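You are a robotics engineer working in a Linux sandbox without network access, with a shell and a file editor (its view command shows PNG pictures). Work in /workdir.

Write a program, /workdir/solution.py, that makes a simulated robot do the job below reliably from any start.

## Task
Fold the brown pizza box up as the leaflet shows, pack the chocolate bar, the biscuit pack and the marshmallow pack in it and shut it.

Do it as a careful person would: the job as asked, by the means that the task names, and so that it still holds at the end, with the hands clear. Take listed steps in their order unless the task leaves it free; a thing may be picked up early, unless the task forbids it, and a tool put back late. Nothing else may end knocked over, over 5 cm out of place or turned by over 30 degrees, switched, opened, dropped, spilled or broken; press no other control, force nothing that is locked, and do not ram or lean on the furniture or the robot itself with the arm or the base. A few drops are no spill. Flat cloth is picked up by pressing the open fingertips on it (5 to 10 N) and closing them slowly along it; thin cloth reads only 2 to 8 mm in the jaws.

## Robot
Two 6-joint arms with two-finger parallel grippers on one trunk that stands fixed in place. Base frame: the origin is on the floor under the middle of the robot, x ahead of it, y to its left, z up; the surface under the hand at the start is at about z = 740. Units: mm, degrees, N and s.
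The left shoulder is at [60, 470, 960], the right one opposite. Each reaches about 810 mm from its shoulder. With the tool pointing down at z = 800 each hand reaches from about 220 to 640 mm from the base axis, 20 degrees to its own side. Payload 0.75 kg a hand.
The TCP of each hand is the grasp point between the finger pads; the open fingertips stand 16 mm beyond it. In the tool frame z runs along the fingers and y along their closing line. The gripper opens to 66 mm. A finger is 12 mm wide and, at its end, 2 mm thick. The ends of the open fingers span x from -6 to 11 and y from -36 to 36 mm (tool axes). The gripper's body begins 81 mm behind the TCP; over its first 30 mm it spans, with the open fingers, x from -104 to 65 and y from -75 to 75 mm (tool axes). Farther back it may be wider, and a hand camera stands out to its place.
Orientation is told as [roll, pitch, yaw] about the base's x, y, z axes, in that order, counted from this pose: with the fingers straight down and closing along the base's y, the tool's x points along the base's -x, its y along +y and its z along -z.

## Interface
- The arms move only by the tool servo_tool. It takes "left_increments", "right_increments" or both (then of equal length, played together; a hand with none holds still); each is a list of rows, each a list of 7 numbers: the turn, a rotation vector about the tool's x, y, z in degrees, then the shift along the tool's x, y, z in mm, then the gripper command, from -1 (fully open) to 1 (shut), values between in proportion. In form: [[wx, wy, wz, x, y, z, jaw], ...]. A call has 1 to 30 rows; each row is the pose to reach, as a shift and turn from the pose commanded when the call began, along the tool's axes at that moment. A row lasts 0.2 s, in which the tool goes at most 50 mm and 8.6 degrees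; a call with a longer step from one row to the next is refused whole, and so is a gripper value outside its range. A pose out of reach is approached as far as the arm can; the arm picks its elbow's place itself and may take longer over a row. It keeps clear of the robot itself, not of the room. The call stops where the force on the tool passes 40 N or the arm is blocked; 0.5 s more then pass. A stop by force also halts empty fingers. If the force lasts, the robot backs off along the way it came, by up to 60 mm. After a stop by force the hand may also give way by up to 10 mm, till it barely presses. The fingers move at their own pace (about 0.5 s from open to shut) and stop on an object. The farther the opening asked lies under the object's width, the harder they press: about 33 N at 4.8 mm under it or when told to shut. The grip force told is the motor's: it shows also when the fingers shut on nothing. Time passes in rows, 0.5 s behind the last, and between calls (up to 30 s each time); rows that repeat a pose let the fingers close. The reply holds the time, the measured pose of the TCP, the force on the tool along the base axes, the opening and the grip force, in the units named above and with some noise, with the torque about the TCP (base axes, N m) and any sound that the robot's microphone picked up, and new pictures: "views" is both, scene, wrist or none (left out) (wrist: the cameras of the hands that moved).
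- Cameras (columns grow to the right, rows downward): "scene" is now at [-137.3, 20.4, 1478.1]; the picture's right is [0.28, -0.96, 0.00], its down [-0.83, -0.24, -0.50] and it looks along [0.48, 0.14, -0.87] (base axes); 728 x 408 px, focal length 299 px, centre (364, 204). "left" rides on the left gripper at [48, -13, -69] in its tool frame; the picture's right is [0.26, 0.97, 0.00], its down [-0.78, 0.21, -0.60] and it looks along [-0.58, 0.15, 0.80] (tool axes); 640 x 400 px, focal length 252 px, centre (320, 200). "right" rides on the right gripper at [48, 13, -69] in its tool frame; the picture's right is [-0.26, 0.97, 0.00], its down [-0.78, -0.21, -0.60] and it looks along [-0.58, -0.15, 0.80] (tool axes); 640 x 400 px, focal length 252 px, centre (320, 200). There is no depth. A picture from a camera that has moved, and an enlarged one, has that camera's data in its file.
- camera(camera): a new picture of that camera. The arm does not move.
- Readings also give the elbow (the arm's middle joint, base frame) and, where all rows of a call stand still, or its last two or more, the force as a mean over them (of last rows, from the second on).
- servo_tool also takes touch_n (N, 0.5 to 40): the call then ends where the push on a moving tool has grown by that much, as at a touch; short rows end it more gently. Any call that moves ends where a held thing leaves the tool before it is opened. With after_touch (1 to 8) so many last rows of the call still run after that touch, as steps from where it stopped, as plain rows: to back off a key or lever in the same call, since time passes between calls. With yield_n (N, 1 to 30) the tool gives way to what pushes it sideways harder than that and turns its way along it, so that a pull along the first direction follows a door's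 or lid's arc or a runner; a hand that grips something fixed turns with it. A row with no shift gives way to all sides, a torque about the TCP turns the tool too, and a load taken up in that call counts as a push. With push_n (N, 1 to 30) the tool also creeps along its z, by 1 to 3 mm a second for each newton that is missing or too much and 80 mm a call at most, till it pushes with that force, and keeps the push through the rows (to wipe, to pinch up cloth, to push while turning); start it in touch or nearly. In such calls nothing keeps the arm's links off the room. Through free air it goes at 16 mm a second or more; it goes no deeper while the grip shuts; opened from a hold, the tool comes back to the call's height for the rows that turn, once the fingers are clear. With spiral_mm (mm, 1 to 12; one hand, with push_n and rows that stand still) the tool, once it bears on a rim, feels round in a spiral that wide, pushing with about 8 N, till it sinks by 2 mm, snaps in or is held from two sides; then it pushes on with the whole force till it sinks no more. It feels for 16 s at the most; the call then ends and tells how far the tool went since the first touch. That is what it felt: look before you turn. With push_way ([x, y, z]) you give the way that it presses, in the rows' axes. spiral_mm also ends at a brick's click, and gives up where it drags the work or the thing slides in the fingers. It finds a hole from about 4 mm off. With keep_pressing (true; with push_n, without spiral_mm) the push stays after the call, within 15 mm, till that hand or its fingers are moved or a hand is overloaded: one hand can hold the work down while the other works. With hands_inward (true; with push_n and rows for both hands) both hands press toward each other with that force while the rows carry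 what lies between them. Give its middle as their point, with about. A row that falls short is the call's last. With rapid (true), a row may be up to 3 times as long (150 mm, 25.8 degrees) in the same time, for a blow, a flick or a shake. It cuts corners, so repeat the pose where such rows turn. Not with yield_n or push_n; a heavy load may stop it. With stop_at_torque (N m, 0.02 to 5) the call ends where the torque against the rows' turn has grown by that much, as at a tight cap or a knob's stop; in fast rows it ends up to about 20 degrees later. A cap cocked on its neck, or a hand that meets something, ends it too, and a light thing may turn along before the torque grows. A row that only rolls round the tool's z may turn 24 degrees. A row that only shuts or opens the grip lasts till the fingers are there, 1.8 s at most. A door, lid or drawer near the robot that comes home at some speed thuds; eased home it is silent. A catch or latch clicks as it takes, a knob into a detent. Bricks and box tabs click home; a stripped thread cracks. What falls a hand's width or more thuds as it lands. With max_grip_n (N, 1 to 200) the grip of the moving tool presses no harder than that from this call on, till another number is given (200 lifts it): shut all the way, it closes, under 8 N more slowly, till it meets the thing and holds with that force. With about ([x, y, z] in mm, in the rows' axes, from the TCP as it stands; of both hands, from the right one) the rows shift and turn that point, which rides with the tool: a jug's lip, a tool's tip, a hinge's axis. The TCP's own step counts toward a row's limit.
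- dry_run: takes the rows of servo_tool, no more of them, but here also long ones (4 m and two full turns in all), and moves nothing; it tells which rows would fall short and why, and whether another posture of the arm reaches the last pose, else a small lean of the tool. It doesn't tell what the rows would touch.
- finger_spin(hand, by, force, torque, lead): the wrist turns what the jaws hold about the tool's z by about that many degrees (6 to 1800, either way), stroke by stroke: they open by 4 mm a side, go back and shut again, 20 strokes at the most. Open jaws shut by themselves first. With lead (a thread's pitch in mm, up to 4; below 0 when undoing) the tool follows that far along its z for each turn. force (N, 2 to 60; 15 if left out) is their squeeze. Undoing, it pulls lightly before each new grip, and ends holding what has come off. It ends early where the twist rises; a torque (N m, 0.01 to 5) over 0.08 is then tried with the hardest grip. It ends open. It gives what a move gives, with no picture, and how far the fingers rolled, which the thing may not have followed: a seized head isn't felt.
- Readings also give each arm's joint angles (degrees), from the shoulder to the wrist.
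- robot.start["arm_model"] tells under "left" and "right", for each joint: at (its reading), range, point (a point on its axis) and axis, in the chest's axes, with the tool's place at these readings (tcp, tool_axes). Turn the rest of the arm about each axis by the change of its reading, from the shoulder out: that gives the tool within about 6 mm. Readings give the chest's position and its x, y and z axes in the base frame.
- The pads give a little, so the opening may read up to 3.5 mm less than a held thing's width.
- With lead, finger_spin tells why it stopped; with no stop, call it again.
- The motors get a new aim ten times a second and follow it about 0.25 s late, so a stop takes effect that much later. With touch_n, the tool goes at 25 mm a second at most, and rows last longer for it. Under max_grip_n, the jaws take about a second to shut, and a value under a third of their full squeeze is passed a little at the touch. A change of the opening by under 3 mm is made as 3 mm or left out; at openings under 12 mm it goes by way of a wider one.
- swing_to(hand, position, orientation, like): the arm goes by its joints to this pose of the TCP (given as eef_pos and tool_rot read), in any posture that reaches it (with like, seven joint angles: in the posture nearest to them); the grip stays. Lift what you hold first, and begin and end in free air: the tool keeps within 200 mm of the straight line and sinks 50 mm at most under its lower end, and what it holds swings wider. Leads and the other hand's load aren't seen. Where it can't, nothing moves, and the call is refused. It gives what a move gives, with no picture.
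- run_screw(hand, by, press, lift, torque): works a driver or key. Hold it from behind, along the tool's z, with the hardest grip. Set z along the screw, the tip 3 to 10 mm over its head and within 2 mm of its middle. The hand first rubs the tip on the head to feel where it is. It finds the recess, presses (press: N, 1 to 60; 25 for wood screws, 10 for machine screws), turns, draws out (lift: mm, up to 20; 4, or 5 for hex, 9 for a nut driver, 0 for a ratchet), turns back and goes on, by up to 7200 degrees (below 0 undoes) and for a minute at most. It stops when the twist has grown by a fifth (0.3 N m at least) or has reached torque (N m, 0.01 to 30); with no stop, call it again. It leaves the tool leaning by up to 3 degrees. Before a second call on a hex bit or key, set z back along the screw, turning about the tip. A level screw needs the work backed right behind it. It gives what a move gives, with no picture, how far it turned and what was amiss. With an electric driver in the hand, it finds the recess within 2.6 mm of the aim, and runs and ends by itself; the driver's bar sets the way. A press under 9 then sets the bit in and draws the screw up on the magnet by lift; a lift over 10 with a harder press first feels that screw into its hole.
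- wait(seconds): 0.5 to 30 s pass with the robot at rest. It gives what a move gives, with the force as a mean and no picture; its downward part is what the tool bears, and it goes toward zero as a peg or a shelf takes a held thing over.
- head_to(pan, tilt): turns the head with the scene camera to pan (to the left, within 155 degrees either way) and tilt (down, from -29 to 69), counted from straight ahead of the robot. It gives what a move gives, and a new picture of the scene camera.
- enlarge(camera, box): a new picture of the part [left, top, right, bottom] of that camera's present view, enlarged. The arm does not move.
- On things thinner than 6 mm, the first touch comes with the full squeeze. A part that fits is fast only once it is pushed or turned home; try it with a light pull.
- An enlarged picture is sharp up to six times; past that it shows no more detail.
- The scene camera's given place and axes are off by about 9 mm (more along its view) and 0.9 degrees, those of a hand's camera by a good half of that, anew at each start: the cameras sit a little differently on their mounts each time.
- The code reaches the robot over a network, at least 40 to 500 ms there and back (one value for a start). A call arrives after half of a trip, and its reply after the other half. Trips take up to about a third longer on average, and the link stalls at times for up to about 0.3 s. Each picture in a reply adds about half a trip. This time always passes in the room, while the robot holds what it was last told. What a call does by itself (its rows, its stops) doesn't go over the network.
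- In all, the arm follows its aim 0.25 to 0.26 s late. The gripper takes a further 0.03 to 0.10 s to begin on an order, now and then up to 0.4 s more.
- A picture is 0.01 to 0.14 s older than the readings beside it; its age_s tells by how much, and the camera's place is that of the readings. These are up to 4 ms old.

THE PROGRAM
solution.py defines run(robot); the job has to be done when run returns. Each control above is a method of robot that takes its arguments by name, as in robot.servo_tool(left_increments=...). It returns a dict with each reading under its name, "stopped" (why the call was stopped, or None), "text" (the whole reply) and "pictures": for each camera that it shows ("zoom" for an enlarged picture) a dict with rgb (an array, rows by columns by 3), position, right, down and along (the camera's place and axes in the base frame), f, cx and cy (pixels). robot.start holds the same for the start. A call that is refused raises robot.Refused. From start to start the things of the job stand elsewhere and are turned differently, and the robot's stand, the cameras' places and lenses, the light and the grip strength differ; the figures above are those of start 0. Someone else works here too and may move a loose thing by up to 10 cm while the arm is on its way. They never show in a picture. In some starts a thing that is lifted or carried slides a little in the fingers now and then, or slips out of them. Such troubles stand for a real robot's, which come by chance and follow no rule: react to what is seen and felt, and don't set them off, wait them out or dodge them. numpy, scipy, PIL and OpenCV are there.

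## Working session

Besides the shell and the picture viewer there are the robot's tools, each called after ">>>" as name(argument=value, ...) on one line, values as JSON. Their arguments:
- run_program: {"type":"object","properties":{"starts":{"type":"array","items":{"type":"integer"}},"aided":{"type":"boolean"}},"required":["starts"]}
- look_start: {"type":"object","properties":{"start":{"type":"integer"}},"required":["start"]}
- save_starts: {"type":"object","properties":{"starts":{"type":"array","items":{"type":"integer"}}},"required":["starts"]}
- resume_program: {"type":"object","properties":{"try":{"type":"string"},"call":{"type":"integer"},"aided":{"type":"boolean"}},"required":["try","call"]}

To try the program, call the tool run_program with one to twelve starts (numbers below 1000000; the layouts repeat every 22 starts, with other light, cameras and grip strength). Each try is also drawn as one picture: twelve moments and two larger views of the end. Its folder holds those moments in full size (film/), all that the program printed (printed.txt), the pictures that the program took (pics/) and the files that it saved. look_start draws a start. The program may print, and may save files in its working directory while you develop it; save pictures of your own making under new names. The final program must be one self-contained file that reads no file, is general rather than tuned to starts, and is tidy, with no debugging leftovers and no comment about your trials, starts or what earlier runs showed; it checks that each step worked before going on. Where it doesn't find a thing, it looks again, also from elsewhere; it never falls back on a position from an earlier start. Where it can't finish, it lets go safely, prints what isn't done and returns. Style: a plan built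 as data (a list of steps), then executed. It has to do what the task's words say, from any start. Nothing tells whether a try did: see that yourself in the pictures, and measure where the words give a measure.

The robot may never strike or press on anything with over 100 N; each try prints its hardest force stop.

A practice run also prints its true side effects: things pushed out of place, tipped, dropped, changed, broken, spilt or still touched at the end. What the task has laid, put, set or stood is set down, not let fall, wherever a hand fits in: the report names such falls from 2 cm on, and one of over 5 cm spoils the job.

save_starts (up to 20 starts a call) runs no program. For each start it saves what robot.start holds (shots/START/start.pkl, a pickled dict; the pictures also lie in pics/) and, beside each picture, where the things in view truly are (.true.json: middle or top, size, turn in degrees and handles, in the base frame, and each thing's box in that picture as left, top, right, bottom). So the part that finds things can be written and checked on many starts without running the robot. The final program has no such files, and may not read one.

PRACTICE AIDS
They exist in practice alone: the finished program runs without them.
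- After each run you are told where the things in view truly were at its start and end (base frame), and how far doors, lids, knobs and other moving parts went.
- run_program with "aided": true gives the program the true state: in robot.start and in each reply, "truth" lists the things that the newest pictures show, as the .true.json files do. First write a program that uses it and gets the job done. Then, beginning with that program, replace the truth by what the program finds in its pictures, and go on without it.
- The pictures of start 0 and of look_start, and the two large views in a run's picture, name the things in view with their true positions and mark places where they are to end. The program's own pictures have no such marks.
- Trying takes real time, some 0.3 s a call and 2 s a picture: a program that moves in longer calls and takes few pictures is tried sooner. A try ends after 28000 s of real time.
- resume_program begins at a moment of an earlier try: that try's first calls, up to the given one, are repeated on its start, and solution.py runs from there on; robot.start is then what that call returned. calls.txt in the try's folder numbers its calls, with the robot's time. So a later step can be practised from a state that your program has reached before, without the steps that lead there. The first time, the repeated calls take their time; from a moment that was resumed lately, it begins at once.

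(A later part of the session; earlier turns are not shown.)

```bash
cd /workdir; cat src/f_job.py
```

```text
# ---------------------------------------------------------------------------------------- the handwork

HOME = {'left': np.array([300., 380, 1000]), 'right': np.array([300., -400, 1050])}
OTHER = {'left': 'right', 'right': 'left'}
REST = np.zeros(3)
MOST_ROLL = 40.                                         # how far a pinching tool rolls from upright
GRASP = 11.                                             # how deep a panel is pinched


def strain(hand, p, R):
    """How awkward a pose is for an arm: under 1 where it is well within reach."""
    q = joints_of(hand, p, R)
    reach = np.linalg.norm(p - HAND * R[:, 2] - SHOULDER[hand])
    body = GRIPPER[hand] @ R.T + p
    plate = np.minimum(PLATE[0] - body[:, 0], PLATE[1] - body[:, 2]).max()
    return max((reach - 520) / 65, (q[1] + 40) / 27, (abs(q[3]) - 90) / 60, (abs(q[5]) - 100) / 65, (abs(q[4] - 70) - 25) / 28,
               1.5 + plate / 20, 1.5 + (TABLE - body[:, 2].min()) / 20)


def kept(angle):
    """The angle that a crease springs back to from a fold."""
    return max(0., .62 * (angle - 15))


def apart(points, hand, goal):
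    """How far some points keep from the body of a gripper."""
    points = (points - goal.p) @ goal.R
    return min(np.maximum(part[0] - points, points - part[-1]).max(1).min() for part in BLOCKS[hand])


def body(hand, goal):
    return SKIN[hand] @ goal.R.T + goal.p


def low_corner(R):
    """The place on a fingertip's edge that comes down first, along the tool's x."""
    return 2.5 - 8.5 * np.clip(8 * R[2, 0], -1, 1)


def standoff(R, finger, normal, depth):
    """How far the low corner of a pad is from an upright panel that this finger touches, reaching so deep."""
    corners = np.array([[x + flare * h - low_corner(R), finger * thick * (2 + .4 * h), -h]
                        for x, flare in ((-6, -.3), (11, .3)) for thick in (0, 1) for h in (0, -depth / R[2, 2])])
    return -(corners @ R.T @ normal).min()


class Crease:
    """A level crease in the box frame: a point of it, the way its flat panel lies, and the panel's length."""

    def __init__(self, name, point, out, length):
        self.name, self.point, self.out, self.length = name, np.array([*point, CARD / 2]), out, length
        self.axis = np.cross(out, Z)

    def turned(self, angle):
        return turn(self.axis * angle)

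    def spot(self, angle, radius, outside=0.):
        """A point that turns with the panel, that far from the crease and that far off its middle plane."""
        return self.point + self.turned(angle) @ (radius * self.out - outside * Z)


class Job:
    def __init__(self, robot):
        self.eye = Eye()
        self.arms = Arms(robot, self.eye)
        self.overview = None

    # ----- poses in the box frame

    def at(self, point, R, finger=0., width=None, push=None, free=False):
        """The goal that puts a fingertip at a point; finger is its place along the closing line."""
        origin, B = self.eye.box()
        return Goal(origin + B @ (point - R @ [low_corner(R), finger, TIP_Z]), B @ R, width,
                    None if push is None else B @ push, free)

    def home(self, hand):
        toward = unit((HOME[hand] - SHOULDER[hand]) * [1, 1, 0])
        return Goal(HOME[hand], frame(-Z, np.cross(Z, toward)), None, REST, free=True)

    def lifted(self, hand, height):
        goal = self.arms.goal[hand]
        return Goal(goal.p + Z * max(0, TABLE + height - goal.p[2]), push=REST)

    def relaxed(self, hand, opening):
        """The goal at which a hand stops pressing and opens by so much, without moving."""
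        return Goal(*self.arms.pose(hand), min(OPEN, self.arms.width(hand) + opening), REST)

    # ----- looking

    def take_in(self, camera, picture, **options):
        if DEV.fake: return np.zeros(200, int)  # DEV
        DEV.keep(self, camera, picture, options)  # DEV
        if AID: [self.eye.expect(k, DEV.true(k), .3) for k in NAMES[1:] if k in DEV.things]  # DEV
        matched = self.eye.update(View(camera, picture, self.arms.reply), **options)
        DEV.draw(self)  # DEV
        return matched

    def look(self, hand, **options):
        return self.take_in(hand, self.arms.call('camera', camera=hand)['pictures'][hand], **options)

    def look_from_head(self, **options):
        """An enlarged picture of the box from the scene camera."""
        (origin, B), view = self.eye.box(), self.overview
        points = place(panel_frames(self.eye.x[Eye.ANGLES]), EDGE_PANEL, EDGE_POINT) @ B.T + origin
        uv = view.project(self.eye.camera(view), points)
        half = ((np.ptp(uv, axis=0) / 2 + 10) / view.size).max() * view.size
        middle = np.clip((uv.min(0) + uv.max(0)) / 2, half, view.size - half)
        reply = self.arms.call('enlarge', camera='scene', box=[int(v) for v in np.r_[middle - half, middle + half]])
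        return self.take_in('scene', reply['pictures']['zoom'], **options)

    # ----- steps

    def survey(self):
        self.arms.move({hand: [self.lifted(hand, 260), self.home(hand), Goal(width=OPEN)] for hand in HANDS})
        reply = self.arms.call('head_to', pan=0, tilt=55)
        self.overview = View('scene', reply['pictures']['scene'], reply)
        if DEV.fake: return self.eye.forget(Eye.BOX, DEV.fake, [1, 1, 1])  # DEV
        self.eye.find_blank(self.overview)
        self.eye.update(self.overview, (8, 4, 3))
        self.look_from_head()

    def calibrate(self):
        """Each hand looks at the flat blank in several postures, which tells where it truly is."""
        origin, B = self.eye.box()
        for veer, lean, roll, height in ((0, 30, 0, 130), (40, 35, -30, 110), (-40, 35, 30, 110), (0, 25, 70, 90), (0, 25, -70, 90)):
            paths = {}
            for hand, spot in (('left', -130 * Y), ('right', 190 * Y)):
                spot = origin + B @ spot
                toward = turn(Z * veer) @ unit((spot - SHOULDER[hand]) * [1, 1, 0])
                R = turn(np.cross(toward, Z) * lean) @ frame(-Z, np.cross(Z, toward)) @ turn(Z * roll)
                sight = R @ [-.3, 0, 1]
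                paths[hand] = [Goal(spot + sight * height / sight[2] * [.5, .5, 1], R, OPEN, free=True), Goal()]
            reply = self.arms.move(paths, views='wrist')
            for hand in HANDS:
                matched = self.take_in(hand, reply['pictures'][hand], reaches=(36, 24, 14, 8, 4, 3) if not veer and not roll else (14, 8, 4, 3))
                DEV.log(hand, len(matched), self.eye.x[Eye.ERROR[hand]])  # DEV
        self.arms.move({hand: [self.lifted(hand, 200), self.home(hand)] for hand in HANDS})

    # ----- holding and pinching

    def tool(self, lean, toward, closing):
        """Tool axes (box frame): fingers leaning from straight down toward a level direction."""
        return frame(turn(np.cross(toward, Z) * lean) @ -Z, closing)

    def cost(self, hand, goals):
        """Under 1 if all these goals are within reach and clear of everything."""
        return max(max(strain(hand, goal.p, goal.R), 1.5 - self.room(hand, goal) / 16, .5) for goal in goals)

    def room(self, hand, goal):
        """How far the body of the gripper keeps from the card and from the other gripper."""
        (origin, B), other = self.eye.box(), self.arms.goal[OTHER[hand]]
        card = place(panel_frames(self.eye.x[Eye.ANGLES]), EDGE_PANEL, EDGE_POINT) @ B.T + origin
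        return min(apart(card, hand, goal), apart(body(OTHER[hand], other), hand, goal) - 15,
                   apart(body(hand, goal), OTHER[hand], other) - 15)

    def go_over(self, hand, goal, height=150, **options):
        """Brings a hand through free air to a goal, and trims it there."""
        last = self.arms.goal[hand]
        if np.linalg.norm((goal.p - last.p)[:2]) < 15 and np.linalg.norm(turn_of(goal.R @ last.R.T)) < 10:
            height = 0
        above = Goal(goal.p + Z * max(0, TABLE + height - goal.p[2]), goal.R, goal.width, REST, free=True)
        self.arms.move({hand: [self.lifted(hand, height), above, goal, Goal()]}, **options)
        self.arms.trim(hand)

    def bear_down(self, hand, goal, force, start=2):
        """Sets a hand down and makes it press with that force."""
        near = [Goal(goal.p + start * Z, goal.R, goal.width, REST)] if start else []
        self.arms.move({hand: near + [Goal(goal.p, goal.R, goal.width, -force * Z), Goal(), Goal()]}, speed=6)
        self.press(hand, force)

    def press(self, hand, force):
        for _ in range(4):
            lack = force - self.arms.force(hand)[2]
            if abs(lack) < 2.5 or DEV.fake: break  # DEV
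            if abs(lack) < 2.5:
                break
            self.arms.move({hand: [Goal(push=self.arms.goal[hand].push - np.clip(1.3 * lack, -8, 9) * Z), Goal(), Goal()]})

    def hold(self, hand, point, toward, force=20.):
        """Presses the box on the table with both open fingertips."""
        tools = [self.tool(lean, toward, s * np.cross(Z, toward)) for lean in (15, 22, 30, 38, 45) for s in (1, -1)]
        R = min(tools, key=lambda R: self.cost(hand, [self.at(point, R)])
                + (GRIPPER[hand] @ R.T @ toward).max() / 100 + (1 + R[2, 2]))
        DEV.log('hold', R[:, 2], R[:, 0], self.room(hand, self.at(point, R)))  # DEV
        self.go_over(hand, self.at(point + 15 * Z, R, width=OPEN))
        self.bear_down(hand, self.at(point, R), force)
        DEV.hand(self, hand, 'hold')  # DEV

    def clear(self, *hands, height=170):
        self.arms.move({hand: [Goal(push=REST), self.lifted(hand, height), self.home(hand)] for hand in hands})

    def recheck(self):
        self.eye.loosen(8, 2)
        self.look_from_head(reaches=(40, 24, 14, 8, 4, 3))

    def outer(self, crease, base, point, roll, width, command=None, push=None):
        """The goal that puts the finger on the outer side of a crease at a point, the tool rolled about it."""
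        return self.at(point, crease.turned(roll) @ base, np.sign(base[:, 1] @ crease.out) * width / 2, command, push)

    def inner(self, crease, base, point, roll, width, command=None, push=None):
        return self.outer(crease, base, point, roll, -width, command, push)

    def glance(self, hand):
        """Follows the box in the picture that the last move brought from this hand."""
        self.eye.loosen(7, 1.5)
        return self.take_in(hand, self.arms.reply['pictures'][hand], reaches=(48, 30, 16, 8, 4, 3))

    def seat(self, hand, crease, base, pin):
        """Sets the open fingers down astride a flat panel, the inner one pinning the card and the outer one
        just clear of the table; gives the roll at which that is so."""
        arms, roll, idle = self.arms, -3.3, self.arms.torque(hand)
        self.bear_down(hand, self.inner(crease, base, pin, roll, OPEN), 20)
        while roll < 2:
            B = self.eye.box()[1]
            closing = B.T @ arms.pose(hand)[1][:, 1]
            drop = -OPEN * closing[2] * np.sign(closing @ crease.out)
            if drop < 2.6 and (idle - arms.torque(hand)) @ B @ crease.axis > .02 * max(8, arms.force(hand)[2]):
                break
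            roll += max(.5, drop - 3)
            arms.move({hand: [self.inner(crease, base, pin, roll, OPEN), Goal()]})
        self.press(hand, 21)
        return roll

    def pry(self, hand, crease, base, until, inset=9.5):
        """Bends a flat panel up with one hand: one fingertip pins the card, the other lifts the panel's edge.

        Strokes follow one another till the panel stays at that angle, which is returned.
        """
        arms, angles = self.arms, np.arange(0., 100)
        pin = crease.point - inset * crease.out + CARD / 2 * Z
        edge = (crease.length - 1.5j) * np.exp(1j * np.radians(angles)) + inset - 1.5j

        def in_jaws(roll):
            """For each angle of the panel: the opening at its edge, and how far up the finger that lies."""
            local = edge * np.exp(-1j * np.radians(roll))
            return local.real, local.imag

        def goal(roll, width, command=None, push=None):
            return self.inner(crease, base, pin, roll, width, command, push)

        self.go_over(hand, self.inner(crease, base, pin + 20 * Z, 0, OPEN, OPEN), views='wrist')
        for _ in range(8):
            self.glance(hand)
            rest = max(0, self.eye.angle(crease.name))
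            DEV.hand(self, hand, f'rest {rest:.0f}', crease.name)  # DEV
            if rest >= until:
                return rest
            if rest < 6:
                roll = self.seat(hand, crease, base, pin)
            else:
                roll = 0.
                self.bear_down(hand, goal(roll, OPEN), 21)
            width, height = [np.interp(rest, angles, v) for v in in_jaws(roll)]
            DEV.hand(self, hand, f'seat {roll:.1f} {arms.goal[hand].push[2]:.0f}', crease.name)  # DEV
            arms.move({hand: [goal(roll, width - 2, width - 12), Goal(), Goal(), Goal()]}, max_grip_n=11 if rest < 6 else 13)
            DEV.hand(self, hand, f'closed {width:.1f}', crease.name)  # DEV
            path, push = [], arms.goal[hand].push[2]
            while roll < 37:
                roll += 1.1 if rest < 6 and roll < 20 else 2.2
                widths, heights = in_jaws(roll)
                angle = angles[abs(heights - height).argmin()]
                path.append(goal(roll, np.interp(angle, angles, widths) - 2, width - 16, push * np.interp(roll, (3, 30), (1, .7)) * Z))
            arms.attempt({hand: path + [Goal()]})
            if AID: DEV.look(self, hand)  # DEV
            DEV.hand(self, hand, f'rolled {angle}', crease.name)  # DEV
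            self.eye.expect(crease.name, max(rest, kept(.92 * angle)), 8)
            arms.move({hand: [self.relaxed(hand, 4), Goal(), self.inner(crease, base, pin + 22 * Z, roll, arms.width(hand) + 4),
                              self.inner(crease, base, pin + 22 * Z, roll - 8, OPEN, OPEN), self.inner(crease, base, pin + 20 * Z, 0, OPEN), Goal()]},
                      spin=5, views='wrist')
        raise Failed(f'the {crease.name} could not be lifted')

    def pinch(self, hand, crease, base, rest):
        """Closes the jaws on a panel that stands open at an angle, rising with its edge as it comes upright."""
        first, path = crease.length * np.sin(np.radians(rest)) - min(5, rest / 5), []
        for angle in np.linspace(rest, 90, 12):
            overlap = np.interp(angle, (55, 88), (first, GRASP))
            width = overlap / np.tan(np.radians(angle)) + CARD / np.sin(np.radians(angle))
            tip = crease.spot(angle, crease.length, CARD / 2) - overlap * Z
            path.append(self.outer(crease, base, tip, 0, width, width - 3 if width > 9 else 0, REST))
        self.arms.move({hand: [Goal(path[0].p, path[0].R), Goal()] + path + [Goal(), Goal()]}, speed=8, max_grip_n=200, views='wrist')
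        DEV.hand(self, hand, 'pinched', crease.name)  # DEV
        if not .8 < self.arms.width(hand) < 9:
            raise Failed(f'the {crease.name} is not between the fingers')

    def bend(self, hand, crease, base, start, end, **options):
        """Turns a pinched panel about its crease; far over, the tool stops rolling and the panel tilts in the jaws."""
        path = []
        for angle in np.linspace(start, end, int(abs(end - start) / 5) + 2):
            roll = min(angle - 90, MOST_ROLL)
            tilt = np.radians(angle - 90 - roll)
            width = GRASP * np.sin(tilt) + CARD * np.cos(tilt)
            push = np.interp(angle, (90, 130, 160), (5, 9, 24) if end > start else (3, 4, 8))
            path.append(self.outer(crease, base, crease.spot(angle, crease.length - GRASP, CARD / 2), roll, width, push=-push * Z))
        self.arms.move({hand: path + [Goal(), Goal()]}, **options)
        if AID: DEV.look(self, hand)  # DEV
        DEV.hand(self, hand, f'bent {end}', crease.name)  # DEV

    def press_fold(self, hand, crease, base, fold):
        """Presses a panel that lies far over until the height of the outer fingertip shows that angle, and holds it."""
        arms, finger = self.arms, np.sign(base[:, 1] @ crease.out)
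        for _ in range(6):
            (p, R), B = arms.pose(hand), self.eye.box()[1]
            tip = p + R @ [low_corner(B.T @ R), finger * arms.width(hand) / 2, TIP_Z]
            excess = tip[2] - TABLE - crease.spot(fold, crease.length - GRASP, CARD / 2)[2]
            if AID: DEV.look(self, hand)  # DEV
            DEV.hand(self, hand, f'excess {excess:.1f}', crease.name)  # DEV
            if excess < .7 or arms.force(hand)[2] > 30:
                break
            arms.move({hand: [Goal(push=arms.goal[hand].push - min(5, 1.5 * excess + 1) * Z), Goal(), Goal()]})
        arms.move({hand: [Goal(push=.88 * arms.goal[hand].push)] + [Goal()] * 26})

    def choose_base(self, hand, crease, poses):
        """The lean of the tool along a crease that is best for some poses: (point, roll about the crease)."""
        along = np.cross(Z, crease.out)
        tools = [self.tool(lean, along, s * crease.out) for lean in range(-45, 46, 5) for s in (1, -1)]
        return min(tools, key=lambda R: .3 * (1 + R[2, 2]) + self.cost(
            hand, [self.at(point, crease.turned(roll) @ R) for point, roll in poses]))

    def stand(self, hand, crease, fold):
        """Lifts a flat panel, and folds it so far past upright that it stays upright."""
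        base = self.choose_base(hand, crease, [(crease.spot(0, 25), 0), (crease.spot(38, 25), 38), (crease.spot(fold, 35), MOST_ROLL)])
        self.pinch(hand, crease, base, self.pry(hand, crease, base, 19))
        self.overfold(hand, crease, base, fold)

    def overfold(self, hand, crease, base, fold):
        self.bend(hand, crease, base, 90, 130)
        self.bend(hand, crease, base, 130, fold, max_grip_n=9)
        self.press_fold(hand, crease, base, fold)
        if AID: DEV.look(self, hand)  # DEV
        DEV.hand(self, hand, 'held', crease.name, 'right front ear', 'left front ear')  # DEV
        self.bend(hand, crease, base, fold, 125)
        self.bend(hand, crease, base, 125, 90, max_grip_n=200)
        self.arms.move({hand: [Goal(push=REST), Goal(width=30), Goal(width=OPEN), Goal(), self.lifted(hand, 110)]})
        self.eye.expect(crease.name, 90, 4)
        self.clear(hand)
        self.recheck()

    def stand_side(self, name, sign):
        self.stand('right', Crease(name, (91.5 * sign, 35), sign * X, 51.5), 162)

    def steady(self, hand, crease, toward, angle, depth=24., force=10.):
        """Pinches an upright panel and holds it at an angle, pressing it on the table."""
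        point = crease.spot(angle, crease.length - depth)
        tools = [crease.turned(angle - 90) @ self.tool(lean, toward, s * crease.out) for lean in (22, 30, 38, 45) for s in (1, -1)]
        R = min(tools, key=lambda R: self.cost(hand, [self.at(point, R)]) + (GRIPPER[hand] @ R.T @ toward).max() / 100 + 1 + R[2, 2])
        self.go_over(hand, self.at(point + (depth + 20) * Z, R, width=OPEN), height=120, views='wrist')
        self.glance(hand)
        self.arms.move({hand: [self.at(point, R, width=30), Goal(), Goal(width=16), Goal(width=0), Goal(), Goal(), Goal(push=-force * Z), Goal()]},
                       speed=12, max_grip_n=200)
        DEV.hand(self, hand, 'steady', crease.name)  # DEV
        if not .8 < self.arms.width(hand) < 6:
            raise Failed(f'the {crease.name} is not between the fingers')
        self.eye.expect(crease.name, angle, 2)

    def let_go(self, hand, height=110):
        self.arms.move({hand: [self.relaxed(hand, 0), Goal(width=26), Goal(), Goal(self.arms.pose(hand)[0] + 45 * Z), self.lifted(hand, height)]})

    def fold_ear(self, sign, end):
        """One hand holds a side wall leaning out a little, so that its ear swings clear of the floor. A finger of
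        the other sweeps the ear round, and the jaws squeeze it toward the wall."""
        hand, side = 'right' if end > 0 else 'left', 'right' if sign > 0 else 'left'
        name, wall = f'{side} {"back" if end > 0 else "front"} ear', Crease(side + ' side', (91.5 * sign, -28 * end), sign * X, 51.5)
        self.steady(OTHER[hand], wall, end * Y, 86)

        def sweeping(R, angle, lift=0.):
            outer, E = np.sign(sign * R[0, 1]), turn(Z * sign * end * angle)
            normal = sign * E @ X
            point = [93.5 * sign, 93.2 * end, 32 + lift] + 40 * end * E @ Y + (CARD / 2 + standoff(R, -outer, normal, 19)) * normal
            width = np.clip(95.5 - sign * point[0] + np.interp(angle, (124, 142), (12, 0)), 14, OPEN)
            return self.at(point, R, -outer * width / 2, width)
        first, last = self.eye.angle(name) - 18, 154
        tools = [self.tool(lean, -end * Y, s * X) for lean in (15, 20, 25, 30, 35, 40) for s in (1, -1)]
        R = min(tools, key=lambda R: 1 + R[2, 2] + self.cost(hand, [sweeping(R, angle) for angle in (first, 40, 100, last)]))
        above = sweeping(R, 0, 45)
        self.go_over(hand, Goal(above.p, above.R, OPEN), height=110, views='wrist')
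        self.glance(hand)
        first = self.eye.angle(name) - 18
        self.arms.move({hand: [sweeping(R, first, 40), sweeping(R, first), Goal()]})
        self.arms.move({hand: [sweeping(R, angle) for angle in np.linspace(first, 124, 20)] + [Goal()]}, speed=9)
        if AID: DEV.look(self, hand)  # DEV
        DEV.hand(self, hand, 'half', name, side + ' side')  # DEV
        self.arms.move({hand: [sweeping(R, angle) for angle in np.linspace(130, last, 5)] + [Goal()] * 10}, speed=6)
        if AID: DEV.look(self, hand)  # DEV
        DEV.hand(self, hand, 'full', name, side + ' side')  # DEV
        self.arms.move({hand: [sweeping(R, angle) for angle in np.linspace(146, 66, 9)] + [sweeping(R, 66, 70)]}, speed=10)
        self.let_go(OTHER[hand])
        if AID: DEV.look(self, hand)  # DEV
        DEV.hand(self, hand, 'left', name, side + ' side')  # DEV
        self.eye.expect(name, 87, 6)
        self.eye.expect(wall.name, 91, 2)

    def fold_ears(self, end):
        for sign in (1, -1):
            self.fold_ear(sign, end)
        self.clear(*HANDS)
        self.recheck()

    def raise_front(self):
        """Lifts the front wall upright by the edge of the inner wall that hangs on it."""
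        hand, crease = 'left', Crease('inner', (0, -154.2), -Y, 48.1)
        self.hold('right', np.array([0, 125, CARD]), -Y)
        base = self.choose_base(hand, crease, [(crease.spot(0, 25), 0), (crease.spot(38, 25), 38), (np.array([0, -80, 90]), 15)])
        self.pinch(hand, crease, base, self.pry(hand, crease, base, 19, inset=11))
        radius = crease.length - GRASP

        def carried(front, over):
            point = on_panel('inner', (0, -154.2 - radius, CARD / 2), {'front': front, 'inner': over})
            return self.at(point, crease.turned(min(15, front + over - 90)) @ base, push=-2 * Z)
        self.arms.move({hand: [carried(*pose) for pose in np.linspace((0, 90), (55, 50), 8)]
                        + [carried(*pose) for pose in np.linspace((55, 50), (92, 25), 8)] + [Goal()] * 14}, views='wrist')
        DEV.hand(self, hand, 'up', 'front', 'rim', 'inner', 'right front ear', 'right side')  # DEV
        self.arms.move({hand: [carried(*pose) for pose in np.linspace((92, 25), (58, 32), 6)]
                        + [Goal(push=REST), Goal(width=30), Goal(width=48), Goal(), self.lifted(hand, 150)]}, views='wrist')
        DEV.hand(self, hand, 'left', 'front', 'rim', 'inner', 'right front ear', 'right side')  # DEV
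        for name, angle in (('front', 50), ('rim', 0), ('inner', 32)):
            self.eye.expect(name, angle, 8)

    def roll_inner(self):
        """One fingertip takes the inner wall over and down while the other backs the front wall."""
        hand, crease = 'left', Crease('inner', (0, -96.6), -Y, 51.3)
        base = self.choose_base(hand, crease, [(np.array([0, -130, 80]), -35), (np.array([0, -75, 50]), -20), (np.array([0, -93, 12]), 0)])

        def pushing(front, over, outside=0.):
            rim = np.interp(over, (60, 180), (0, 90))
            point = on_panel('inner', (0, -190, -outside), {'front': front, 'rim': rim, 'inner': over - rim})
            lean = np.interp(over, (60, 135), (35, 0))
            width = 50 if over < 90 else min(50, (point[1] + 98.1 + np.interp(over, (90, 130), (6, 0))) / np.cos(np.radians(lean)))
            return self.inner(crease, base, point, -lean, width, width, -np.interp(over, (60, 120, 150, 175), (0, 12, 10, 3)) * Z)
        front, over = self.eye.angle('front'), self.eye.angle('rim') + self.eye.angle('inner')
        self.go_over(hand, pushing(front, over, 22), height=150)
        names = 'front', 'rim', 'inner', 'right front ear', 'right side', 'left front ear', 'left side'  # DEV
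        for path in (np.linspace((front, over), (90, 45), 8), np.linspace((90, 45), (90, 90), 6), np.linspace((90, 90), (90, 130), 6), np.linspace((90, 130), (90, 170), 6)):
            self.arms.move({hand: [pushing(*pose) for pose in path] + [Goal()]}, speed=8, views='both')
            DEV.hand(self, hand, f'{path[-1]}', *names)  # DEV
        self.arms.move({hand: [self.at(np.array([0, -93.4, 12]), base, push=REST), Goal(width=0), Goal(), Goal()]}, speed=8, views='both')
        DEV.hand(self, hand, 'shut', *names)  # DEV
        self.arms.move({hand: [Goal(width=30), Goal(), self.lifted(hand, 110)]})
        self.clear(*HANDS)
        for name in ('front', 'rim', 'inner', 'right side', 'left side', 'right front ear', 'left front ear'):
            self.eye.expect(name, 90, 3)
        self.recheck()
```

```bash
cd /workdir; cat src/d_eye.py; cat dev/hooks.py build.py dev/x7.py dev/fake2.py L dev/m.py dev/off.py dev/sub.py
```

```text
# --------------------------------------------------------------------------------------------- seeing

class View:
    """A picture with its camera's data (a hand camera's in the tool frame) and the readings of the arms."""

    def __init__(self, camera, picture, reply):
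        self.camera, self.rgb = camera, np.asarray(picture['rgb'])
        self.size = np.array(self.rgb.shape[1::-1])
        self.f, self.centre = picture['f'], np.array([picture['cx'], picture['cy']]) - .5
        self.p = np.array(picture['position'], float)
        self.C = Rotation.from_matrix(np.c_[picture['right'], picture['down'], picture['along']]).as_matrix()
        self.q = {hand: joints_of(hand, *read_pose(reply, hand)) for hand in HANDS}
        self.widths = {hand: reply[hand + '_grip_width'] for hand in HANDS}
        self.open = camera in HANDS and self.widths[camera] > 65.3
        if camera in HANDS:
            p, R = read_pose(reply, camera)
            self.p, self.C = R.T @ (self.p - p), R.T @ self.C
        self.smooth = cv2.GaussianBlur(self.rgb.astype(np.float32), (0, 0), .8) + 6
        red, self.green, blue = cv2.split(self.smooth)
        self.redness, self.blueness = np.log(red / self.green), np.log(blue / self.green)
        self.brown = 2 * red - self.green - blue
        self.tone = np.clip(np.minimum(self.redness, -.04 - self.blueness) / .08, -1, 1)    # 1 on card, -1 off it
        self.hidden = np.zeros(2 * self.size[::-1], np.uint8)

    def project(self, pose, points):
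        d = (points - pose[0]) @ pose[1]
        return self.centre + self.f * d[..., :2] / np.maximum(d[..., 2:], 1)

    def normals(self, pose, points, ways):
        uv = self.project(pose, points)
        n = (self.project(pose, points + .2 * ways) - uv)[:, ::-1] * [1, -1]
        return uv, n / (np.linalg.norm(n, axis=1)[:, None] + 1e-9)

    @staticmethod
    def sample(image, uv):
        uv = np.float32(uv)
        return cv2.remap(image, uv[..., 0], uv[..., 1], cv2.INTER_LINEAR)

    def profiles(self, image, uv, n, steps):
        line = uv[:, None] + n[:, None] * steps[:, None]
        return np.mean([self.sample(image, line + o * n[:, None, ::-1] * [1, -1]) for o in (-1.5, 0, 1.5)], 0)

    def silhouette(self, pose, hulls):
        """Convex pieces as this camera should see them, drawn at twice the picture's size."""
        mask = np.zeros(2 * self.size[::-1], np.uint8)
        for Q in hulls:
            depth = (Q - pose[0]) @ pose[1][:, 2] - 20
            a, b = np.nonzero((depth[:, None] > 0) & (depth <= 0))
            Q = np.vstack([Q[depth > 0], Q[a] + (Q[b] - Q[a]) * (depth[a] / (depth[a] - depth[b]))[:, None]])
            if len(Q) > 2:
                cv2.fillConvexPoly(mask, cv2.convexHull(np.int32(self.project(pose, Q) * 8 + 2)), 1, shift=2)
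        return mask

    def card_edges(self, pose, frames, reach):
        """Matches the outline of the blank with steps from card to table: samples, normals, places found."""
        mask, points = self.silhouette(pose, card_hulls(frames)), place(frames, EDGE_PANEL, EDGE_POINT)
        uv, n = self.normals(pose, points, place(frames, EDGE_PANEL, EDGE_POINT + EDGE_WAY) - points)

        def covered(d, mask=mask):
            at = np.clip(np.round((uv + n * d) * 2 + .5), 0, 2 * self.size - 1).astype(int)
            return mask[at[:, 1], at[:, 0]] > 0
        n *= np.where(covered(3), -1, 1)[:, None]
        seen = np.nonzero(((points - pose[0]) @ pose[1][:, 2] > 30) & (uv > 6).all(1) & (uv < self.size - 7).all(1)
                          & covered(-2) & ~(covered(1) | covered(3) | covered(5) | covered(0, self.hidden)))[0]
        uv, n, self.expected = uv[seen], n[seen], len(seen)
        if not len(seen):
            return seen, n, uv
        steps = np.arange(-reach - 4, reach + 4.1, .5)
        tone = self.profiles(self.tone, uv, n, steps)
        total, k, rows = np.cumsum(tone, 1), np.arange(8, len(steps) - 8), np.arange(len(seen))
        score = np.minimum(total[:, k - 1] - total[:, k - 8], total[:, k] - total[:, k + 7]) / 7
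        score *= (tone[:, k] > 0) & (tone[:, k + 1] <= 0)
        best = np.argmax((score > .2) * (1.5 - abs(steps[k]) / reach + .3 * score), 1)
        uv = uv + n * steps[k[best], None]
        fall = -np.diff(self.profiles(self.brown, uv, n, np.arange(-4, 3.1, .5)))
        fall = np.maximum(fall - .4 * fall.max(1)[:, None], 0) + 1e-6
        uv += n * (fall @ np.arange(-3.75, 3, .5) / fall.sum(1))[:, None]
        found = (score[rows, best] > .2) & (self.sample(self.hidden, 2 * uv[None])[0] == 0)
        return seen[found], n[found], uv[found]

    def finger_normals(self, mount):
        uv, n = self.normals(mount, FINGER_POINT, FINGER_WAY)
        return uv, n * np.sign(((uv - self.project(mount, FINGER_INSIDE)) * n).sum(1))[:, None]

    def finger_edges(self, mount, reach=4):
        uv, n = self.finger_normals(mount)
        steps = np.arange(-reach - 1, reach + 1.1, .25)
        light = self.profiles(self.green, uv, n, steps)
        rise = light[:, 8:] - light[:, :-8]
        weight = np.maximum(rise - .6 * rise.max(1)[:, None], 0)
        shift = (weight * steps[4:-4]).sum(1) / (weight.sum(1) + 1e-9)
        found = np.nonzero(rise.max(1) > 25)[0]
        return found, n[found], (uv + n * shift[:, None])[found]

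    def find_fingers(self):
        """The shift of the camera on its mount at which the open fingertips are where the picture has them."""
        n = self.finger_normals((self.p, self.C))[1]
        grid = np.stack(np.meshgrid(*[np.arange(-r, r + .1) for r in (12, 11, 18)]), -1).reshape(-1, 1, 3)
        uv = self.project((self.p, self.C), FINGER_POINT - grid)
        light = np.log(self.green)
        contrast = np.clip(self.sample(light, uv + 2.5 * n) - self.sample(light, uv - 2.5 * n), -.6, .6)
        return grid[contrast.mean(1).argmax(), 0]


class Eye:
    """One running estimate, with its covariance, of all that the pictures tell.

    It holds the scene camera's error, each arm's joint offsets and camera mount, the pose of the box
    and the angle of each crease.
    """
    ERROR = {'scene': np.arange(0, 6), 'left': np.arange(6, 18), 'right': np.arange(18, 30)}
    BOX, ANGLES = np.arange(30, 33), np.arange(33, 33 + len(NAMES))

    def __init__(self):
        arm = [1.2, .7, .7, 2, 2, 2, 4, 4, 7, .4, .4, .4]
        spread = np.array([6, 6, 12, .7, .7, .7] + 2 * arm + [.01] * (3 + len(NAMES)))
        self.x, self.P = np.zeros(len(spread)), np.diag(spread ** 2)
        self.mounted = set()

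    def offsets(self, hand):
        return self.x[self.ERROR[hand][:6]]

    def box(self, x=None):
        cx, cy, yaw = (self.x if x is None else x)[self.BOX]
        return np.array([cx, cy, TABLE]), turn(Z * yaw)

    def index(self, name):
        return self.ANGLES[NAMES.index(name)]

    def angle(self, name):
        return self.x[self.index(name)]

    def doubt(self, name):
        return self.P[self.index(name), self.index(name)] ** .5

    def expect(self, name, angle, spread):
        self.forget([self.index(name)], [angle], [spread])

    def forget(self, indices, values, spreads):
        self.x[indices], self.P[indices], self.P[:, indices] = values, 0, 0
        self.P[indices, indices] = np.square(spreads)

    def loosen(self, shift, yaw):
        """Allows for the box having moved."""
        self.P[self.BOX, self.BOX] += np.square([shift, shift, yaw])

    def mount(self, view, x):
        e = x[self.ERROR[view.camera]]
        return view.p + e[6:9], turn(e[9:]) @ view.C

    def camera(self, view, x=None):
        """Where the camera of a view truly is, in the base frame."""
        x = self.x if x is None else x
        e = x[self.ERROR[view.camera]]
        if view.camera == 'scene':
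            return view.p + view.C @ e[:3], view.C @ turn(e[3:])
        (p, R), (pm, C) = chain(view.camera, view.q[view.camera] + e[:6])[:2], self.mount(view, x)
        return p + R @ pm, R @ C

    def scene(self, view, x):
        """The camera in the box frame and the panels' frames; x ends with this picture's own small error."""
        (p, C), (origin, B) = self.camera(view, x), self.box(x)
        return (B.T @ (p + x[-6:-3] - origin), B.T @ turn(x[-3:]) @ C), panel_frames(x[self.ANGLES])

    def hide_arms(self, view):
        hulls = [hull for hand in HANDS for k, hull in enumerate(arm_hulls(hand, view.q[hand] + self.offsets(hand), view.widths[hand]))
                 if hand != view.camera or k < 2]
        view.hidden = cv2.dilate(view.silhouette(self.camera(view), hulls), np.ones((17, 17)))

    def update(self, view, reaches=(14, 8, 4, 3), slack=1.):
        """Fits the estimate to a picture; gives the panel of each edge sample that matches."""
        if view.open and view.camera not in self.mounted:
            self.forget(self.ERROR[view.camera][6:9], view.find_fingers(), [2, 2, 3])
            self.mounted.add(view.camera)
        self.hide_arms(view)
        own = slack * np.array([.3] * 3 + [.1] * 3) * (1 if view.camera in HANDS else .1)
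        prior = np.r_[self.x, np.zeros(6)]
        known = np.diag(np.r_[self.x * 0, own ** -2])
        known[:-6, :-6] = np.linalg.inv(self.P)
        x, free = prior.copy(), np.r_[self.ERROR[view.camera], self.BOX, self.ANGLES[1:], -6:0]
        for reach in reaches:
            seen, normal, goal = view.card_edges(*self.scene(view, x), reach)
            tips = view.finger_edges(self.mount(view, x)) if view.open else None

            def misses(x):
                pose, frames = self.scene(view, x)
                miss = ((view.project(pose, place(frames, EDGE_PANEL[seen], EDGE_POINT[seen])) - goal) * normal).sum(1)
                if tips:
                    uv = view.project(self.mount(view, x), FINGER_POINT[tips[0]])
                    miss = np.r_[miss, ((uv - tips[2]) * tips[1]).sum(1)]
                return miss
            start, first = x, misses(x)
            J = np.zeros((len(first), len(x)))
            for i in free:
                J[:, i] = (misses(x + .01 * np.eye(len(x))[i]) - first) / .01
            for scale in np.geomspace(reach / 2, max(reach / 6, .7), 5):
                miss = first + J @ (x - start)
                weight = (1 + (miss / scale) ** 2) ** -2 / (6.3 * scale)
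                A = known + J.T @ (J * weight[:, None])
                x = x - np.linalg.solve(A, J.T @ (weight * miss) + known @ (x - prior))
        self.x, self.P = x[:-6], np.linalg.inv(A)[:-6, :-6]
        self.share = (abs(miss[:len(seen)]) < 1.5).sum() / max(1, view.expected)
        self.last = view, x, goal, miss[:len(seen)]  # DEV
        return EDGE_PANEL[seen][abs(miss[:len(seen)]) < 1.5]

    def table_map(self, view, image, height=0., cell=4.):
        """A picture laid on the table: rows along the base's x from 100, columns along y from -600."""
        x, y = np.meshgrid(np.arange(100, 900, cell), np.arange(-600, 600, cell), indexing='ij')
        return view.sample(image, view.project(self.camera(view), np.dstack([x, y, x * 0 + TABLE + height])))

    def find_blank(self, view):
        """Seeks the flat blank all over the table; gives how well it fits, up to 1."""
        card = (view.redness > 0) & (view.redness < .33) & (view.blueness < -.1) & (view.blueness > -.55)
        seen = self.table_map(view, np.float32(card * 1. - (view.redness < -.1)), CARD)
        best = (-np.inf,)
        for yaw in range(0, 360, 3):
            shape = np.zeros((201, 201), np.uint8)
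            for _, points in OUTLINES:
                cv2.fillConvexPoly(shape, np.int32(np.round(points @ turn(Z * yaw)[:2, :2].T / 4 + 100))[:, ::-1], 1)
            kernel = np.float32(2. * shape - cv2.dilate(shape, np.ones((9, 9))))
            score = cv2.filter2D(seen, -1, kernel, borderType=cv2.BORDER_CONSTANT) / abs(kernel).sum()
            row, column = np.unravel_index(score.argmax(), score.shape)
            best = max(best, (score.max(), 100 + 4 * row, -600 + 4 * column, yaw))
        self.forget(self.BOX, best[1:], [20, 20, 4])
        return best[0]


import pickle, traceback, base64
np.set_printoptions(precision=1, suppress=True, linewidth=220)
SHORT = {'front wall': 'front', 'wall top': 'rim', 'inner wall': 'inner', 'back wall': 'back', 'right lid wing': 'right wing', 'left lid wing': 'left wing', 'lid flap': 'flap', 'front flap': 'flap', 'tuck flap': 'flap'}
def abbr(k): return ''.join(w[0] for w in k.split()) if ' ' in k else k
class Dev:
    def __init__(s): s.n = 0; s.things = {}; s.f = open('log.txt', 'w'); s.fake = s.torque = False; s.reply = None
    def called(s, r):
        s.n += 1; t = r.get('truth')
        for x in (t['things'] if isinstance(t, dict) else t) if t else []:
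            k = x['name'].replace('brown pizza box ', ''); s.things[SHORT.get(k, k)] = x
        heard = [l for l in r.get('text', '').split('\n') if 'sound' in l.lower() or 'heard' in l.lower()]
        if heard: s.log('   HEARD', heard)
        if r.get('stopped'): s.log('   STOP', r['stopped'][:120])
    def log(s, *a): print(s.n, *a, file=s.f); s.f.flush()
    def true(s, k): return s.things[k]['now'] if k in s.things else np.nan
    def state(s, job, tag=''):
        e = job.eye; b = s.things.get('brown pizza box')
        s.log(tag, 'box', e.x[e.BOX], round(getattr(e, 'share', 0), 2), *([b['centre'], b['yaw'] % 360, b['tilt']] if b else []), ' '.join(f'{abbr(k)} {e.angle(k):.0f}~{e.doubt(k):.0f}/{s.true(k):.0f}' for k in NAMES[1:] if abs(e.angle(k)) > 1 or abs(s.true(k)) > 1))
    def hand(s, job, h, tag='', *panels):
        o, B = job.eye.box(); p, R = job.arms.pose(h); w = job.arms.width(h); g = job.arms.goal[h]
        s.log(tag, h[0], *[np.int32(np.round(B.T @ (p + R @ [low_corner(B.T @ R), k * w / 2, TIP_Z] - o))) for k in (-1, 1)], 'F', np.int32(B.T @ job.arms.force(h)), *(['T', np.int32(100 * B.T @ job.arms.torque(h))] if s.torque else []), 'w', w, 'g', job.arms.reply[h + '_grasp_force'], *[f'{abbr(k)} {s.true(k):.1f}' for k in panels]); s.save(job, f's{s.n:03d}')
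    def keep(s, job, camera, picture, options):
        pic = dict(picture, rgb=cv2.imencode('.png', np.asarray(picture['rgb']))[1])
        pickle.dump(dict(camera=camera, picture=pic, reply={k: v for k, v in job.arms.reply.items() if k not in ('pictures', 'truth')}, options=options, things=s.things,
                         eye={a: b for a, b in vars(job.eye).items() if a != 'last'}), open(f'v{s.n:03d}_{camera}.pkl', 'wb'))
    def look(s, job, h): job.arms.call('camera', camera=h)
    def draw(s, job):
        if s.fake: return
        view, x, goal, miss = job.eye.last; im = np.uint8(255 * (view.rgb / 255.) ** .7).copy(); pose, fr = job.eye.scene(view, x); im[view.hidden[::2, ::2] > 0, 2] |= 64
        for i, P in OUTLINES:
            Q = np.c_[P, np.full(len(P), 1.5)] @ fr[0][i].T + fr[1][i]
            if ((Q - pose[0]) @ pose[1][:, 2] > 10).all(): cv2.polylines(im, [np.int32(view.project(pose, Q) * 4)], True, (255, 0, 255), 1, cv2.LINE_AA, 2)
        for u, m in zip(goal, miss): cv2.circle(im, tuple(np.int32(u + .5).tolist()), 1, (255, 255, 0) if abs(m) < 1.5 else (255, 0, 0), -1)
        cv2.imwrite(f'fit{s.n:03d}_{view.camera}.jpg', im[:, :, ::-1])
    def save(s, job, k):
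        if s.fake: return
        d = dict(n=s.n, things=s.things, eye={a: b for a, b in vars(job.eye).items() if a != 'last'}, goal={h: vars(g) for h, g in job.arms.goal.items()}, arms={a: getattr(job.arms, a) for a in ('sent', 'q', 'way')},
                 job={a: b for a, b in vars(job).items() if a not in ('eye', 'arms') and not isinstance(b, View)})
        pickle.dump(d, open(f'ck{k:02d}.pkl' if isinstance(k, int) else k + '.pkl', 'wb'))
    def load(s, job, blob):
        d = pickle.loads(base64.b64decode(blob)); s.n = d['n']; s.things = d['things']; vars(job.eye).update(d['eye']); vars(job.arms).update(d['arms']); vars(job).update(d['job'])
        job.arms.goal = {h: Goal(**g) for h, g in d['goal'].items()}
DEV = Dev()
AID = True
"""python3 build.py EXPERIMENT.py [RUNDIR K]   |   python3 build.py final"""
import sys,glob,base64,pickle,re,py_compile
parts=[open(f).read() for f in sorted(glob.glob('/workdir/src/[a-f]_*.py'))]
if sys.argv[1]=='final':
    t=''.join(parts)+open('/workdir/src/g_plan.py').read()
    t=''.join(l for l in t.splitlines(True) if not l.rstrip().endswith('# DEV'))
else:
    res=None
    if len(sys.argv)>2:
        d=glob.glob(f'/workdir/runs/{sys.argv[2]}*')[0]; k=-1 if sys.argv[3][0]=='s' else int(sys.argv[3]); raw=open(f'{d}/ck{k:02d}.pkl' if k>=0 else f'{d}/{sys.argv[3]}.pkl','rb').read()
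        D=pickle.loads(raw); D['n']=int(sys.argv[4]) if len(sys.argv)>4 else D['n']; res=(k,base64.b64encode(pickle.dumps(D)).decode()); print('resume',d.split('/')[-1],'call',D['n'])
    t=''.join(parts)+'\n'+open('/workdir/dev/hooks.py').read()+f'RESUME = {res!r}\n'+open(sys.argv[1]).read()+'\n'+open('/workdir/dev/run.py').read()
open('/workdir/solution.py','w').write(t); py_compile.compile('/workdir/solution.py',doraise=True)
PLAN = [('survey', Job.survey, ()), ('calibrate', Job.calibrate, ()), ('near', Job.stand_side, ('right side', 1)), ('far', Job.stand_side, ('left side', -1)),
  ('front ears', Job.fold_ears, (-1,)), ('back ears', Job.fold_ears, (1,)), ('front', Job.raise_front, ()), ('inner', Job.roll_inner, ())]
"""kinematics-only stand-in: python3 dev/fake2.py START..  (reach, step size, clearance, python errors of solution.py)"""
import sys,os,pickle,json,numpy as np
os.chdir('/workdir/tmp'); sys.path.insert(0,'/workdir/dev'); import body
from scipy.spatial.transform import Rotation as Rot
from scipy.spatial import cKDTree
class Fake:
    class Refused(Exception): pass
    def __init__(s,n,G):
        s.G=G; s.start=pickle.load(open(f'/workdir/shots/{n}/start.pkl','rb')); d={}
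        for c in ['scene','left','right']:
            for x in json.load(open(f'/workdir/shots/{n}/pics/000_{c}.true.json'))['things']: d[x['name']]=x
        s.things=d; b=d['brown pizza box']; s.fake_box=[*b['centre'][:2],b['yaw']%360]
        s.st=dict(s.start,left_grasp_force=10,right_grasp_force=10); s.n=0; s.w={'left':66,'right':66}; s.P={h:G['read_pose'](s.st,h) for h in s.w}; s.rows=0; s.pics=0; s.msgs=[]
    def chk(s,h,p,R):
        G=s.G; q=G['joints_of'](h,p,R); D=np.linalg.norm(p-199.8*R[:,2]-G['SHOULDER'][h]); bad=[]
        if D>600: bad.append(f'far{D:.0f}')
        if q[4]<8 or q[4]>125: bad.append('pitch')
        if q[1]+78.8>69.5: bad.append('sh')
        if abs(q[3])>170 or abs(q[5])>172: bad.append('roll')
        p0,R0=s.P[h]
        if np.linalg.norm(p-p0)>49.5 or np.linalg.norm(G['turn_of'](R@R0.T))>8.55: bad.append('STEP')
        o=G['OTHER'][h]; A=body.cloud(h,p,R,s.w[h])
        if np.linalg.norm(p-s.P[o][0])<400:
            d=body.clearance(A,body.cloud(o,*s.P[o],s.w[o]))
            if d<15: bad.append(f'hands{d:.0f}')
        if A[0][:,2].min()<745: bad.append(f'table{A[0][:,2].min():.0f}')
        Q=np.vstack(A)
        if ((Q[:,0]<178)&(Q[:,2]<895)).any(): bad.append('plate')
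        s.P[h]=(p,R); s.st[h+'_eef_pos']=list(p); s.st[h+'_tool_rot']=list(Rot.from_matrix(R@G['DOWN']).as_euler('xyz',degrees=True)); s.st[h+'_grip_width']=s.w[h]
        return f'{s.n}{h[0]}:{",".join(bad)}' if bad else None
    def out(s):
        r=dict(s.st); r['pictures']=dict(s.start['pictures']); r['pictures']['zoom']=r['pictures']['scene']; return r
    def servo_tool(s,**k):
        s.n+=1; P=dict(s.P); ms={}; s.pics+=bool(k.get('views'))
        n=len(k.get('left_increments') or k['right_increments']); s.rows+=n
        for i in range(n):
            for h in ('left','right'):
                if h+'_increments' in k:
                    r=k[h+'_increments'][i]; p,R=P[h]; s.w[h]=max(2,33*(1-r[6])); m=s.chk(h,p+R@r[3:6],R@Rot.from_rotvec(np.radians(r[:3])).as_matrix())
                    if m: ms.setdefault(h,[]).append(m)
        for m in ms.values(): s.msgs.append(m[len(m)//2])
        return s.out()
    def __getattr__(s,name):
        def f(**k): s.n+=1; s.pics+=1; return s.out()
        return f
for n in (sys.argv[1:] if sys.argv[1]!='all' else range(22)):
    G={'__name__':'x'}; exec(compile(open('/workdir/solution.py').read(),'solution.py','exec'),G)
    f=Fake(int(n),G); G['run'](f); print('start',n,'calls',f.n,'pics',f.pics,'s',f.rows//5,' '.join(f.msgs[:14]),len(f.msgs) or '')
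#!/bin/bash
cat /workdir/runs/$1*/log.txt | sed 's/dR \[[^]]*\]//; s/  */ /g; s/\[ /[/g' | cut -c1-${2:-190}
"""m.py RUN COLS SCALE glob.. (globs relative to the run folder; RUN = number or number_start)"""
import sys,glob
from PIL import Image, ImageDraw
d=glob.glob(f'/workdir/runs/{sys.argv[1]}*')[0]; cols=int(sys.argv[2]); sc=float(sys.argv[3]); fs=[]
for p in sys.argv[4:]: fs+=sorted(f for f in glob.glob(f'{d}/{p}*')+glob.glob(f'{d}/*/{p}*') if f[-4:] in('.png','.jpg'))
W,H=int(640*sc),int(400*sc); im=Image.new('RGB',(W*cols,H*((len(fs)+cols-1)//cols)))
for k,f in enumerate(fs):
    i=Image.open(f).convert('RGB')
    if f.endswith('png'): i=i.point(lambda v:int(255*(v/255)**.7))
    s=min(W/i.width,H/i.height); i=i.resize((int(i.width*s),int(i.height*s)),Image.LANCZOS); ImageDraw.Draw(i).text((3,3),f.split('/')[-1][:-4],fill=(255,255,0)); im.paste(i,((k%cols)*W,(k//cols)*H))
im.save('/workdir/tmp/a.png')
"""offline vision: from off import *"""
import glob,pickle,json,sys,os,numpy as np,cv2
G={}
def reload():
    t=''.join(open(f).read() for f in sorted(glob.glob('/workdir/src/[a-f]_*.py')))+open('/workdir/dev/hooks.py').read().replace("open('log.txt', 'w')","open('/dev/null', 'w')")
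    exec(compile(t,'src','exec'),G); globals().update({k:v for k,v in G.items() if not k.startswith('__')})
reload()
def load(path):
    d=pickle.load(open(path,'rb')); d['picture']['rgb']=cv2.imdecode(d['picture']['rgb'],-1)
    e=Eye(); vars(e).update(d['eye']); return d,e,View(d['camera'],d['picture'],d['reply'])
def views(run): return sorted(glob.glob(f'/workdir/runs/{run}*/v[0-9]*.pkl'))
def overlay(e):
    view,x,goal,miss=e.last; im=np.uint8(255*(view.rgb/255.)**.7).copy(); pose,fr=e.scene(view,x); im[view.hidden[::2,::2]>0,2]|=64
    for i,P in OUTLINES:
        Q=np.c_[P,np.full(len(P),1.5)]@fr[0][i].T+fr[1][i]
        if ((Q-pose[0])@pose[1][:,2]>10).all(): cv2.polylines(im,[np.int32(view.project(pose,Q)*4)],True,(255,0,255),1,cv2.LINE_AA,2)
    for u,m in zip(goal,miss): cv2.circle(im,tuple(np.int32(u+.5).tolist()),1,(255,255,0) if abs(m)<1.5 else (255,0,0),-1)
    return im
def sheet(ims,cols,scale=1,path='/workdir/tmp/a.png'):
    h,w=max(i.shape[0] for i in ims),max(i.shape[1] for i in ims); S=np.zeros((h*-(-len(ims)//cols),w*cols,3),np.uint8)
    for k,i in enumerate(ims): S[k//cols*h:k//cols*h+i.shape[0],k%cols*w:k%cols*w+i.shape[1]]=i
    cv2.imwrite(path,cv2.resize(S,None,fx=scale,fy=scale,interpolation=cv2.INTER_AREA)[:,:,::-1])
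def sub(f,a,b,n=1):
    f=f if '/' in f else __import__('glob').glob(f'/workdir/src/{f}_*.py')[0]
    t=open(f).read(); assert t.count(a)>=1,(f,a); open(f,'w').write(t.replace(a,b) if n==0 else t.replace(a,b,n))
def cut(f,a,b,new):
    """replace from the start of a up to (not including) b"""
    f=f if '/' in f else __import__('glob').glob(f'/workdir/src/{f}_*.py')[0]
    t=open(f).read(); i=t.index(a); j=t.index(b,i+1) if b else len(t); open(f,'w').write(t[:i]+new+t[j:])
```

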